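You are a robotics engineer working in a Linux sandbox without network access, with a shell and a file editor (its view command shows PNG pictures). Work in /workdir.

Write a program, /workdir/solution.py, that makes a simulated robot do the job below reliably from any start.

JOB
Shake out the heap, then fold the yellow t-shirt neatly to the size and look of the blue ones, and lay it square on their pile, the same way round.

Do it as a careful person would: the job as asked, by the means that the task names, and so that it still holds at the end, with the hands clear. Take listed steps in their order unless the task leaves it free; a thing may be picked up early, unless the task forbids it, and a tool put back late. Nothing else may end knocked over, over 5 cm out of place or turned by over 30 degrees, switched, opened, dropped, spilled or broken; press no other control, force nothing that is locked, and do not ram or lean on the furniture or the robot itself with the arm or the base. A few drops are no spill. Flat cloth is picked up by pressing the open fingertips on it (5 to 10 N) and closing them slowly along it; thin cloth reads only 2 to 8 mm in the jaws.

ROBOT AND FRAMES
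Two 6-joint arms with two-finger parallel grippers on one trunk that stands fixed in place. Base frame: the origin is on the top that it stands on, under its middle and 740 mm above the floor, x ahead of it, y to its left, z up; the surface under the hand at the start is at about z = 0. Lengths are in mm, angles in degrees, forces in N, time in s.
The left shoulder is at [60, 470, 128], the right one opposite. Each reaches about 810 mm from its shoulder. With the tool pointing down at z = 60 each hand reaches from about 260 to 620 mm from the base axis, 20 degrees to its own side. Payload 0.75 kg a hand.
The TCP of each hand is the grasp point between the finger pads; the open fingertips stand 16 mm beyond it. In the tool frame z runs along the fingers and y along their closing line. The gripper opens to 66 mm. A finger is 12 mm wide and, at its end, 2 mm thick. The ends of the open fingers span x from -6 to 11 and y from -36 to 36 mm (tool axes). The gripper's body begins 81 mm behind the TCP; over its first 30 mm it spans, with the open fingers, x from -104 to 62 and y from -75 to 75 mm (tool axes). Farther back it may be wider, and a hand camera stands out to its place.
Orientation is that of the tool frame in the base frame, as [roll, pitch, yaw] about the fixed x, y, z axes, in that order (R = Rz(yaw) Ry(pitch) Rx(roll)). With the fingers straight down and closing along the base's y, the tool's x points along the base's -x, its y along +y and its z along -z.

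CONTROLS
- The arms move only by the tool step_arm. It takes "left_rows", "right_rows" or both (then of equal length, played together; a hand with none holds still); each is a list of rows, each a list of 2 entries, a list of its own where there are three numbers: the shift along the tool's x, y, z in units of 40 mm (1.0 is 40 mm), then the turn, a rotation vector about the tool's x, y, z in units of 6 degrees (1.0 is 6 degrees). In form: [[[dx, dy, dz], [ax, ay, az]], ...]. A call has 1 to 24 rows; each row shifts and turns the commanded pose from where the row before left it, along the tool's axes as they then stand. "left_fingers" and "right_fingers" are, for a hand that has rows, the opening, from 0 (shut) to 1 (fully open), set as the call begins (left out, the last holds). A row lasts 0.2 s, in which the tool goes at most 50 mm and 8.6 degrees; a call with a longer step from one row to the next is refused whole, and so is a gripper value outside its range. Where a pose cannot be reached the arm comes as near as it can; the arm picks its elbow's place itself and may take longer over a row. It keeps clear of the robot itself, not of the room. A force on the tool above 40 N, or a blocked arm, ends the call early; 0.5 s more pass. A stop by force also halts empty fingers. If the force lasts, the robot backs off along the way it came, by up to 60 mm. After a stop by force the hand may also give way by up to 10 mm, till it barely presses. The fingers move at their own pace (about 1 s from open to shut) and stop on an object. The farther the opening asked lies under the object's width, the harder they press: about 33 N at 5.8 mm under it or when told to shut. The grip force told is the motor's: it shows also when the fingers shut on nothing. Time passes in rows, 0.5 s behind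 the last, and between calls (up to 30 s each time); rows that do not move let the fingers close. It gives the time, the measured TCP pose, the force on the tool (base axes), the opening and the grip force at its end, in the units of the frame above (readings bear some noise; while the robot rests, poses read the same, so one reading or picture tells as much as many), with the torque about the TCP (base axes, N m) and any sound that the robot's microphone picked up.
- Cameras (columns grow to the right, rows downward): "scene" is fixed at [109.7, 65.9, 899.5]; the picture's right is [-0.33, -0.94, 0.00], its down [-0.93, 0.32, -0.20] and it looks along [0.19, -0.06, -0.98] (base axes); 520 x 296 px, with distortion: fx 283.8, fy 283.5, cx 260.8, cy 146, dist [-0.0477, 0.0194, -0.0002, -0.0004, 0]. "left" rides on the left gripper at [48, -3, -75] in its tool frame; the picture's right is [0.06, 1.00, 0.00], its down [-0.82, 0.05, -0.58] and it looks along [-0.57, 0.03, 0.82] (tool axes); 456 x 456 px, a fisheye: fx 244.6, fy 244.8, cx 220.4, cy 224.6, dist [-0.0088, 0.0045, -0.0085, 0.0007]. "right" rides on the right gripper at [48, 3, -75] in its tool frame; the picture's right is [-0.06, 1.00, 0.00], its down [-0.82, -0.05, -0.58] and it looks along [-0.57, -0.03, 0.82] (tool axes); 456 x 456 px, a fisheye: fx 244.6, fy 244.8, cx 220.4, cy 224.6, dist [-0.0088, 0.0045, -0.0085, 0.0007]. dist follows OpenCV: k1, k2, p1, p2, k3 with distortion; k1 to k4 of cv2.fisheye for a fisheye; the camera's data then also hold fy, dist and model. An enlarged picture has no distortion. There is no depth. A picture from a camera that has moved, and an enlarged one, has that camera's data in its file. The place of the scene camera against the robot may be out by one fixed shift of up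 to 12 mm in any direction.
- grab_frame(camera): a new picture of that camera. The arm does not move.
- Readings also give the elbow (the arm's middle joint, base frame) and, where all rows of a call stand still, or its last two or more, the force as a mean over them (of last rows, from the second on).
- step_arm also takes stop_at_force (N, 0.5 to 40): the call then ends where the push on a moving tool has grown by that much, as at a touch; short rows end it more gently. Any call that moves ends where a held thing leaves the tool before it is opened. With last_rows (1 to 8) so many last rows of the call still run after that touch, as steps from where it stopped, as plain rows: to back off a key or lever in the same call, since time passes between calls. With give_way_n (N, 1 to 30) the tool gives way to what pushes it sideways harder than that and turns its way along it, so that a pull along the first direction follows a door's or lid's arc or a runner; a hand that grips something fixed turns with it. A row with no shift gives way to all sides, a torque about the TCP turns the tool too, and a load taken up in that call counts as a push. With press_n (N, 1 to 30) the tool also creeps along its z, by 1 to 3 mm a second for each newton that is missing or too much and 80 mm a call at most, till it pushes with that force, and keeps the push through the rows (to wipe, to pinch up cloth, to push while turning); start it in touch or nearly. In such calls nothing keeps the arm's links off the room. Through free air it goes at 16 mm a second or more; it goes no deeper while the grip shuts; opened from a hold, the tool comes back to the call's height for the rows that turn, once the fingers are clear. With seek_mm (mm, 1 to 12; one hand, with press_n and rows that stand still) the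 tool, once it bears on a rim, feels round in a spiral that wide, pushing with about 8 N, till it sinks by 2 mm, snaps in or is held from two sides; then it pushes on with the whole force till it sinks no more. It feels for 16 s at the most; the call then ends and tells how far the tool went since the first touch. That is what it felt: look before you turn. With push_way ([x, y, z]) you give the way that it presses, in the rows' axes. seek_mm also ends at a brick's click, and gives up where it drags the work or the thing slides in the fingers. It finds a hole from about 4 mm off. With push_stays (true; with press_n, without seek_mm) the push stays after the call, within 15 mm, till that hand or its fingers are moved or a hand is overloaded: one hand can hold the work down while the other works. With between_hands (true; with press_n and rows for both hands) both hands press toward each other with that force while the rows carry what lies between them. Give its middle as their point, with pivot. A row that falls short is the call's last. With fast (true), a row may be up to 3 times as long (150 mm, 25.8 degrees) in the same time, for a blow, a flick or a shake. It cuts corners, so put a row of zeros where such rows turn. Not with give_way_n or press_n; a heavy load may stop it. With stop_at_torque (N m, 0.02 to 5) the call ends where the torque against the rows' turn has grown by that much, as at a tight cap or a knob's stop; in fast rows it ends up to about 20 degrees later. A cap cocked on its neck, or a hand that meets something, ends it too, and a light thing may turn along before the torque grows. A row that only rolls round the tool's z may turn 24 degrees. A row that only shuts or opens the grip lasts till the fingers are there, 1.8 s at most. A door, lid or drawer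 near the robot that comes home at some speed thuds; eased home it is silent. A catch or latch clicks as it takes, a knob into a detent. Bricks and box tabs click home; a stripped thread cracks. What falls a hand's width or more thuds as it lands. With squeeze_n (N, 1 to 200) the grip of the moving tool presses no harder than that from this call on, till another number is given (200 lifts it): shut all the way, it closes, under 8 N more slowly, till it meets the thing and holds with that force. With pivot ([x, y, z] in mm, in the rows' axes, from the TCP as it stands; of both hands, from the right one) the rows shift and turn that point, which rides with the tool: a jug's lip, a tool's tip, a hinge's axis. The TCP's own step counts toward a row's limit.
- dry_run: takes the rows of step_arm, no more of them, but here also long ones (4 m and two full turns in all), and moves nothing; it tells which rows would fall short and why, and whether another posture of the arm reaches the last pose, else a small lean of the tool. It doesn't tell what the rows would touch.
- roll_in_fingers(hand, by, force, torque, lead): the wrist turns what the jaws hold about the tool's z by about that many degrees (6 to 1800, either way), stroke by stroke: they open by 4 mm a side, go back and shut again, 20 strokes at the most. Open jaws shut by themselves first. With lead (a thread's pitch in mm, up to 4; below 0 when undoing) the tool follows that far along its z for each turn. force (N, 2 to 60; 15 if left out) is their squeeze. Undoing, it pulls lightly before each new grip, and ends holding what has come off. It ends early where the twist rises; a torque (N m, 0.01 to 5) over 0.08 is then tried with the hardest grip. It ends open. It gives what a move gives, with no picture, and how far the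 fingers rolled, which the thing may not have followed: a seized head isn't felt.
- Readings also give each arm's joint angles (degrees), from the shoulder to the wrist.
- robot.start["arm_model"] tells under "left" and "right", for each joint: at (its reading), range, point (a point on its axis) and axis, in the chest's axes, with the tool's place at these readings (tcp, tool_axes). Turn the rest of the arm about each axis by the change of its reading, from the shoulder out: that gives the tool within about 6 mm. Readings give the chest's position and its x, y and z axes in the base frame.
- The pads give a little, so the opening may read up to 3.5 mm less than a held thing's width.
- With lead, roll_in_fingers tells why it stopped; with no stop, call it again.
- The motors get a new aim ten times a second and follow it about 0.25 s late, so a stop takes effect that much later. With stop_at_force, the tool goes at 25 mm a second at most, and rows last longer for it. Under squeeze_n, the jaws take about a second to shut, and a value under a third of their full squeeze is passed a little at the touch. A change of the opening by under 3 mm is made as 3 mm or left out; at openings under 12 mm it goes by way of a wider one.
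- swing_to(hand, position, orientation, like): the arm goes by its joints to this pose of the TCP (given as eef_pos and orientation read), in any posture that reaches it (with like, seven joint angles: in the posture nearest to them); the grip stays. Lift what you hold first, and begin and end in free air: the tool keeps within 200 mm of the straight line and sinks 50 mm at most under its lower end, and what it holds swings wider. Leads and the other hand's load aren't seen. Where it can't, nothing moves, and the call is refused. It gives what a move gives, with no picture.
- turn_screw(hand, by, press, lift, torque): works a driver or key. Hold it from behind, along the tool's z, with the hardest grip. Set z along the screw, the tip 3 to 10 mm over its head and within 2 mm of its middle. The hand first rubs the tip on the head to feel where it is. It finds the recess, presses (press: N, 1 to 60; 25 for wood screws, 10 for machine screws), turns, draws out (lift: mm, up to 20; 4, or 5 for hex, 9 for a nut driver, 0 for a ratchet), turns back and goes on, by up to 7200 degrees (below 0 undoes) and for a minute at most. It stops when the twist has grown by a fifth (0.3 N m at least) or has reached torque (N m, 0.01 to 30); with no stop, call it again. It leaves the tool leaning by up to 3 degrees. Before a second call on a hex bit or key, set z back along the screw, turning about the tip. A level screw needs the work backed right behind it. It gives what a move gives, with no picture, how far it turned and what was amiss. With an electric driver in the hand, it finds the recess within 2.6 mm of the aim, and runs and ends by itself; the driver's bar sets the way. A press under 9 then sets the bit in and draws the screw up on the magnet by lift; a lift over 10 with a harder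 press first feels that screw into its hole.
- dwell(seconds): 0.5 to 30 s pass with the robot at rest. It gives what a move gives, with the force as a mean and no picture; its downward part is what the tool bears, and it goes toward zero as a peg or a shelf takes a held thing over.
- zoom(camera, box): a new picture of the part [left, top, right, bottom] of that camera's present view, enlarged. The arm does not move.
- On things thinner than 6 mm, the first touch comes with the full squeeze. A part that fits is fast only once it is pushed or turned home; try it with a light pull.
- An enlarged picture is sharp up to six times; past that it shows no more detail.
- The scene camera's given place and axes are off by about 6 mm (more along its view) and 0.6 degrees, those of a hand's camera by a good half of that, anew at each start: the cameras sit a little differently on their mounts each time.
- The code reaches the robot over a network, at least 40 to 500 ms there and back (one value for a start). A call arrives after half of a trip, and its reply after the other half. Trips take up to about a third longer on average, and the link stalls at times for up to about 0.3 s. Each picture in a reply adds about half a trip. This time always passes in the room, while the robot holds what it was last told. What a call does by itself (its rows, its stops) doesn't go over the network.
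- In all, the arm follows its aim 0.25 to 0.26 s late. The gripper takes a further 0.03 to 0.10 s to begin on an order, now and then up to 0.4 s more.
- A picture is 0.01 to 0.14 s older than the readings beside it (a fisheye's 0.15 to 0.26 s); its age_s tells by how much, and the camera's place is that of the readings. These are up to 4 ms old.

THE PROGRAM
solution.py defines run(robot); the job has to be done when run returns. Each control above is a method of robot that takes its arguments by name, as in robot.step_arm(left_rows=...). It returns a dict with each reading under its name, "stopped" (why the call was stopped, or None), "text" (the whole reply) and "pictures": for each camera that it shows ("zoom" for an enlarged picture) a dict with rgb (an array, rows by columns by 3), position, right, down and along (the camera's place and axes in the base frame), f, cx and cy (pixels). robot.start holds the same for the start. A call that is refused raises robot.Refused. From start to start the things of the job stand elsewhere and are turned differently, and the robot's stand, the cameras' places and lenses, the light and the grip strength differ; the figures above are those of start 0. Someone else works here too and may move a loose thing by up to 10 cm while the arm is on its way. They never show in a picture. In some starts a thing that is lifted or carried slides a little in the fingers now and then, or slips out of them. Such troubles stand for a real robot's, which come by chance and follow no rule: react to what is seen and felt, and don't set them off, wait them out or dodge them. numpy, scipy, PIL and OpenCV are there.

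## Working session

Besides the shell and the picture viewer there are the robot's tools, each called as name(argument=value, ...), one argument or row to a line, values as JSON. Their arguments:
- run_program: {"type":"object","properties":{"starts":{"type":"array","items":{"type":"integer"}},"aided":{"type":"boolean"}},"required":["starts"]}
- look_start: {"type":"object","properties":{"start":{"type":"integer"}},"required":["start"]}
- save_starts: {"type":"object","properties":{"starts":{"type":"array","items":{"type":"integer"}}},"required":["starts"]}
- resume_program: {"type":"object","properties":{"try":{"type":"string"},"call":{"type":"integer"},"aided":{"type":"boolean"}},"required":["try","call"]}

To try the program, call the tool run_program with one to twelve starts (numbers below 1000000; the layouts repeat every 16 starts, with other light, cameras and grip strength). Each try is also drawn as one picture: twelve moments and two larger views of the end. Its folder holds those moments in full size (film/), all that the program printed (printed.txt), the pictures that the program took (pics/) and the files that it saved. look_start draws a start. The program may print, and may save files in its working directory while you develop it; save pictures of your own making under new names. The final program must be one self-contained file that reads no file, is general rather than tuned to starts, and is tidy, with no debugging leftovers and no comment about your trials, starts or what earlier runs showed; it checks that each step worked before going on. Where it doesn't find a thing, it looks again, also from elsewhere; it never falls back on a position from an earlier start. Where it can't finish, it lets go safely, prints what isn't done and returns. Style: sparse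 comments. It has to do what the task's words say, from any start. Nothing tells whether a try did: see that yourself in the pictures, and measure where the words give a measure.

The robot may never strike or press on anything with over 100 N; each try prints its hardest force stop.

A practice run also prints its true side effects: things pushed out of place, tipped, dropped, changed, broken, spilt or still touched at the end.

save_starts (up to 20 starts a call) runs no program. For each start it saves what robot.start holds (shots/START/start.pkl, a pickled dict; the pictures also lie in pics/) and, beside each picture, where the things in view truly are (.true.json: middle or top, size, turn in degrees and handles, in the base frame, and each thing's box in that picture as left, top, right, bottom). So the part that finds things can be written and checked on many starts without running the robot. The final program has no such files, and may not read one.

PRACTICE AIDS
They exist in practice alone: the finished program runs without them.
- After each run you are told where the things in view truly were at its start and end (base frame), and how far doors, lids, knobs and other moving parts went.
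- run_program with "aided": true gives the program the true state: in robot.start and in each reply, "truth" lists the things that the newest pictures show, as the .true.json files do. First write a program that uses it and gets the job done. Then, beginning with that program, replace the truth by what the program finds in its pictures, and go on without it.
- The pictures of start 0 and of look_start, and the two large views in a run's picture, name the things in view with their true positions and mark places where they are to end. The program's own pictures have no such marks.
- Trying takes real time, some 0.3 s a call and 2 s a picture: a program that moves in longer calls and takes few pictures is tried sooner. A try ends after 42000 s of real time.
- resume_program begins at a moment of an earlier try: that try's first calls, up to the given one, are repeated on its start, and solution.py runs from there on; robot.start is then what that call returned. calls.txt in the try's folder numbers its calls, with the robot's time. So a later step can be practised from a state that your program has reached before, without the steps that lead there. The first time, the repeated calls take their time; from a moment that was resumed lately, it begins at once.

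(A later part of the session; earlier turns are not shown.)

View /workdir/tmp/m.png

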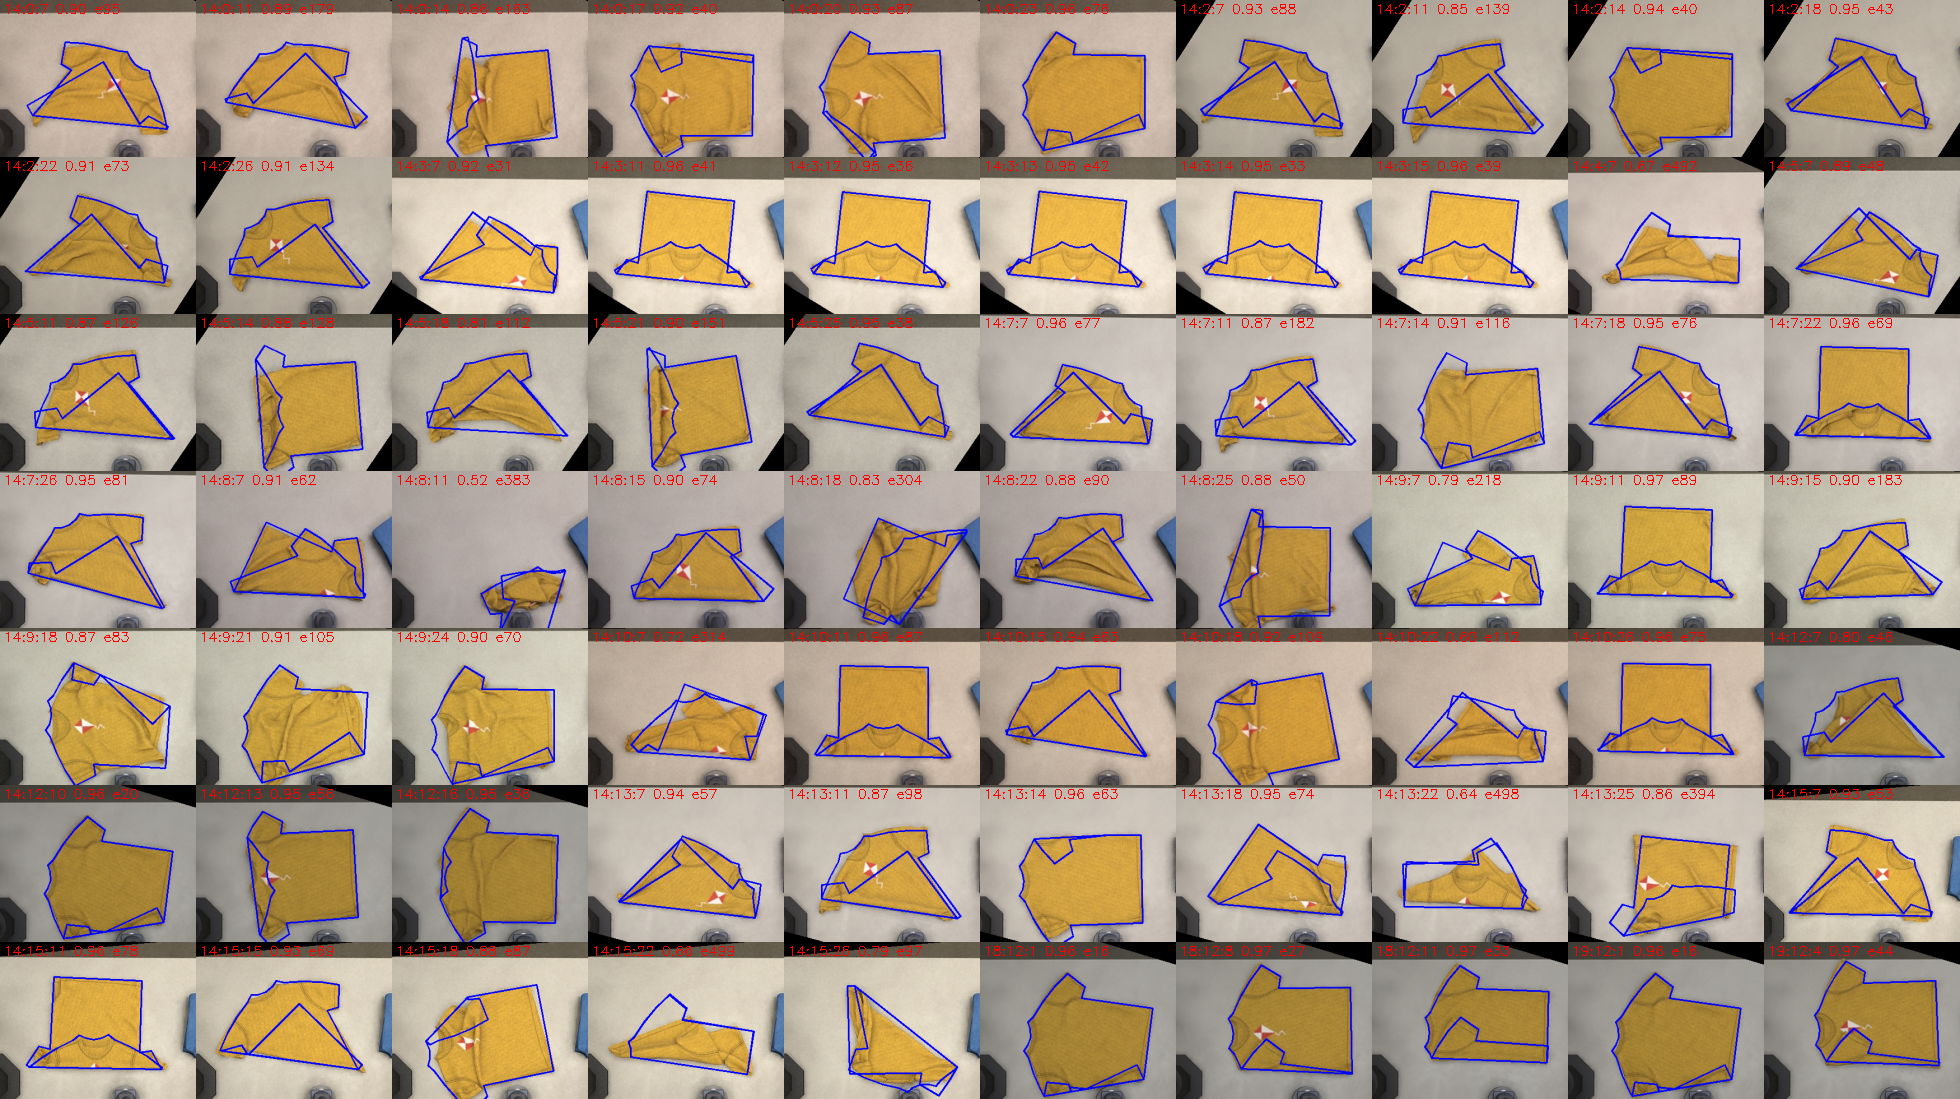

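```bash
cd /workdir; for d in runs/014_*; do echo ${d:9} $(grep -h sight $d/log.txt | sed -E 's/.*sight (left|right) \[[^]]*\] (\[[^]]*\]) ([0-9.]+).*/\1\2\3/; s/ //g; s/left/L/; s/right/R/' | head -9); done; grep -h -i 'setback\|stopped' runs/014_*/log.txt | cut -c1-220 | sort | uniq -c | sort -rn | head -20
```

```text
start0 L[4.8.]0.935 L[0.-4.]0.986 R[12.6.]0.997 L[4.4.]0.978 R[2.0.]0.959 L[2.-6.]0.973 R[-2.-4.]0.983 L[-4.8.]0.956 R[0.0.]0.993
start10 L[16.8.]0.968 L[2.-10.]0.957 R[2.-6.]0.984 L[-2.12.]0.966 R[4.2.]0.99 L[-6.-16.]0.954 R[-2.0.]0.994 L[6.4.]0.931 R[-4.0.]0.984
start12 L[2.-6.]0.965 L[0.2.]0.951 R[-12.8.]0.991 L[-2.4.]0.989 R[4.0.]0.972 L[-2.-2.]0.976 R[0.-2.]0.993 L[0.2.]0.978 R[0.2.]0.974
start13 L[-4.14.]0.933 L[-4.-10.]0.98 R[0.0.]0.986 L[10.-6.]0.975 R[2.2.]0.998 L[-8.-2.]0.977 R[0.-4.]0.994 L[-2.12.]0.983 R[0.4.]0.989
start15 L[4.12.]0.983 L[0.0.]0.978 R[4.6.]0.982 L[2.10.]0.989 R[-8.-12.]0.881 L[-2.-8.]0.972 R[4.12.]0.984 L[4.-2.]0.967 R[-2.-2.]0.97
start2 L[14.16.]0.938 L[-2.-2.]0.974 R[22.6.]0.98 L[6.-2.]0.936 R[-10.-16.]0.946 L[-8.-6.]0.992 R[10.6.]0.991 L[4.6.]0.975 R[2.6.]0.993
start3 L[-4.4.]0.972 L[-4.-4.]0.979 R[-20.12.]0.984 L[-2.6.]0.927 R[0.2.]0.989
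start4 L[0.-2.]0.948 L[4.-4.]0.959 R[0.6.]0.985 L[-4.2.]0.929 R[8.16.]0.596
start5 L[4.6.]0.931 L[4.2.]0.969 R[6.-10.]0.979 L[-4.-4.]0.976 R[0.2.]0.975 L[2.2.]0.973 R[0.0.]0.989 L[-2.0.]0.995 R[0.0.]0.99
start7 L[-6.-10.]0.958 L[2.2.]0.986 R[2.-12.]0.982 L[0.0.]0.992 R[-2.-4.]0.989 L[-2.-2.]0.991 R[2.4.]0.983 L[-2.-4.]0.982 R[2.0.]0.995
start8 L[24.14.]0.954 L[6.-12.]0.947 R[20.14.]0.948 L[-2.4.]0.867 R[-4.4.]0.927 L[-8.-4.]0.968 R[2.0.]0.951 L[6.6.]0.953 R[0.-12.]0.955
start9 L[-6.2.]0.919 L[2.2.]0.956 R[0.20.]0.978 L[0.-6.]0.983 R[-4.2.]0.966 L[-4.4.]0.982 R[-2.0.]0.973 L[2.0.]0.982 R[6.-4.]0.974
      4 SETBACK the right hand cannot reach [454. 237.  35.]
      1 SETBACK the right hand cannot reach [455. 238.  35.]
      1 SETBACK right hand out of reach, approached as far as the arm can
```

```bash
cd /workdir; sed -n 1,45p runs/014_start4/log.txt | cut -c1-200; tail -3 runs/014_start4/log.txt | cut -c1-250; cat runs/014_start4/printed.txt | tail -5
```

```text
  [1 t=2.5 +2] 9r  L[271 500 188] F[4 0 1] w65.9 g0.1 R[ 270 -500  227] F[ 4 -1  3] w65.9 g0.0 
<v01> heap area 264
    truth {'own_corners': [[158, 27, 1], [208, 47, 2], [318, 29, 1], [162, -38, 1]], 'neck': [232, 19, 56], 'lies_open': 0.18, 'top_z': 117, 'corners': [[322, 26, 11], [230, 126, 2], [109, 21, 7], [19
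  [3 t=6.6 +4] 14r  L[330  33  58] F[1 0 2] w40.0 g0.2 
<v02> sight left [308.  33.] [ 0. -2.] 0.948 [0. 0. 3.]
  [5 t=8.4 +21] 2r  L[308  36  26] F[ 4 -4  0] w40.0 g0.0 
  [6 t=10.0 +34] 4r P L[309  34  21] F[ 0 -1  3] w40.0 g0.1 
  [7 t=11.4 +40] 3r P L[310  33  19] F[ 0 -2 10] w40.3 g0.6 
  [8 t=13.7 +75] 5r P L[310  33  18] F[1 1 8] w3.4 g24.4 
  [9 t=17.7 +118] 16r  L[ 186 -103  527] F[ 0  8 -7] w3.0 g23.8 
  [10 t=20.3 +60] 9r F L[ 185 -103  529] F[-1  9 -9] w3.0 g23.8 
  [11 t=25.4 +112] 21r  L[415 470  47] F[-5 -1  1] w3.0 g23.3 
<v03> rope area 488
    truth {'own_corners': [[250, 31, 12], [239, 206, 22], [439, 466, 28], [262, 139, 1]], 'neck': [380, 333, 2], 'lies_open': 0.34, 'top_z': 52, 'corners': [[436, 473, 15], [378, 480, 25], [250, 31, 1
  [13 t=27.5 +49] 1r  L[416 470  47] F[-5  0  0] w40.0 g0.0 
  [14 t=31.3 +4] 15r  L[250  36  48] F[0 0 2] w40.0 g0.1 
<v04> sight left [257.  51.] [ 4. -4.] 0.959 [0.  2.  3.1]
  [16 t=33.0 +11] 2r  L[250  57  16] F[ 2 -6  1] w39.8 g0.0 
  [17 t=34.6 +33] 4r P L[251  57  16] F[ 1 -1 11] w40.3 g0.6 
  [18 t=37.0 +58] 5r P L[255  56  16] F[ 2 -4  8] w3.5 g24.2 
  [19 t=41.0 +88] 16r  L[ 185 -102  525] F[ 2 -9  6] w3.4 g24.0 
  [20 t=46.0 +124] 21r  L[413 474  48] F[-5 -1  2] w3.4 g24.2 
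<v05> rope area 487
    truth {'own_corners': [[419, 474, 42], [326, 234, 25], [195, 91, 1], [312, 194, 35]], 'neck': [198, 126, 20], 'lies_open': 0.33, 'top_z': 48, 'corners': [[419, 474, 42], [392, 490, 28], [198, 85, 
length 426.5831400888232
  [22 t=50.5 +124] 16r  R[287  79  55] F[ -4 -10   0] w40.0 g0.2 
<v06> sight right [279.  64.] [0. 6.] 0.985 [0. 0. 3.]
  [24 t=52.3 +41] 3r  R[280  62  34] F[-1 -2  2] w40.0 g0.0 
  [25 t=53.9 +49] 4r P R[280  62  23] F[-1 -3  4] w40.0 g0.1 
  [26 t=55.4 +45] 3r P R[280  64  22] F[2 2 9] w40.0 g0.1 
  [27 t=62.0 +219] 5r P R[278  66  22] F[-3 -3  8] w6.2 g9.5 
  [28 t=65.8 +120] 15r  L[506 310 419] F[ 5 -3  4] w3.4 g24.0 R[ 508 -127  454] F[7 6 5] w5.0 g24.1 
  [29 t=68.6 +85] 9r F L[501 312 428] F[-8  1 -8] w3.4 g24.0 R[ 505 -131  461] F[-8 -4 -9] w5.0 g23.7 
  [30 t=73.0 +96] 17r  L[152 295  28] F[1 0 2] w3.4 g23.8 R[ 114 -128   29] F[2 5 0] w5.0 g24.3 
  [31 t=74.9 +46] 1r  L[150 295  28] F[ 0 -2  1] w39.4 g0.0 R[ 113 -128   29] F[0 0 0] w39.8 g0.1 
  [32 t=78.1 +42] 11r  L[261 505 181] F[-3 -2 -3] w39.4 g0.0 R[ 266 -507  226] F[-3  1 -1] w39.8 g0.0 
<v07> laid area 532
    truth {'own_corners': [[134, 319, 37], [292, 169, 2], [187, -150, 2], [274, 24, 9]], 'neck': [140, -87, 2], 'lies_open': 0.37, 'top_z': 37, 'corners': [[201, -143, 15], [308, 180, 6], [127, 320, 2
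sleeve 3 True
  [34 t=82.3 +3] 14r  L[268  30  49] F[1 0 2] w39.4 g0.0 
<v08> sight left [256.  33.] [-4.  2.] 0.929 [-4.   6.   1.6]
  [36 t=83.9 +10] 2r  L[256  37  22] F[ 1 -1  2] w39.4 g0.0 
  [37 t=85.5 +34] 4r P L[257  35  19] F[1 1 9] w39.2 g0.0 
  [38 t=88.7 +75] 5r P L[256  34  18] F[ 1 -1  8] w5.0 g23.4 
  [39 t=93.1 +97] 16r  L[ 189 -104  527] F[-1  6 -8] w4.6 g23.9 
  [46 t=113.4 +222] 5r P R[310 258  21] F[ -4 -12   8] w4.5 g24.4 
SETBACK right hand out of reach, approached as far as the arm can
  [47 t=115.6 +65] 1r  L[419 473  49] F[-2  0  1] w39.7 g0.0 R[310 258  21] F[ 0  3 -2] w39.4 g0.1 
    self.move(ways, {"left": -30.0, "right": 30.0})
    ~~~~~~~~~^^^^^^^^^^^^^^^^^^^^^^^^^^^^^^^^^^^^^^
  File "solution.py", line 171, in move
    raise Setback(f"the {hand} hand cannot reach {way[-1].round()}")
<run_path>.Setback: the right hand cannot reach [ 270. -506.  219.]
```

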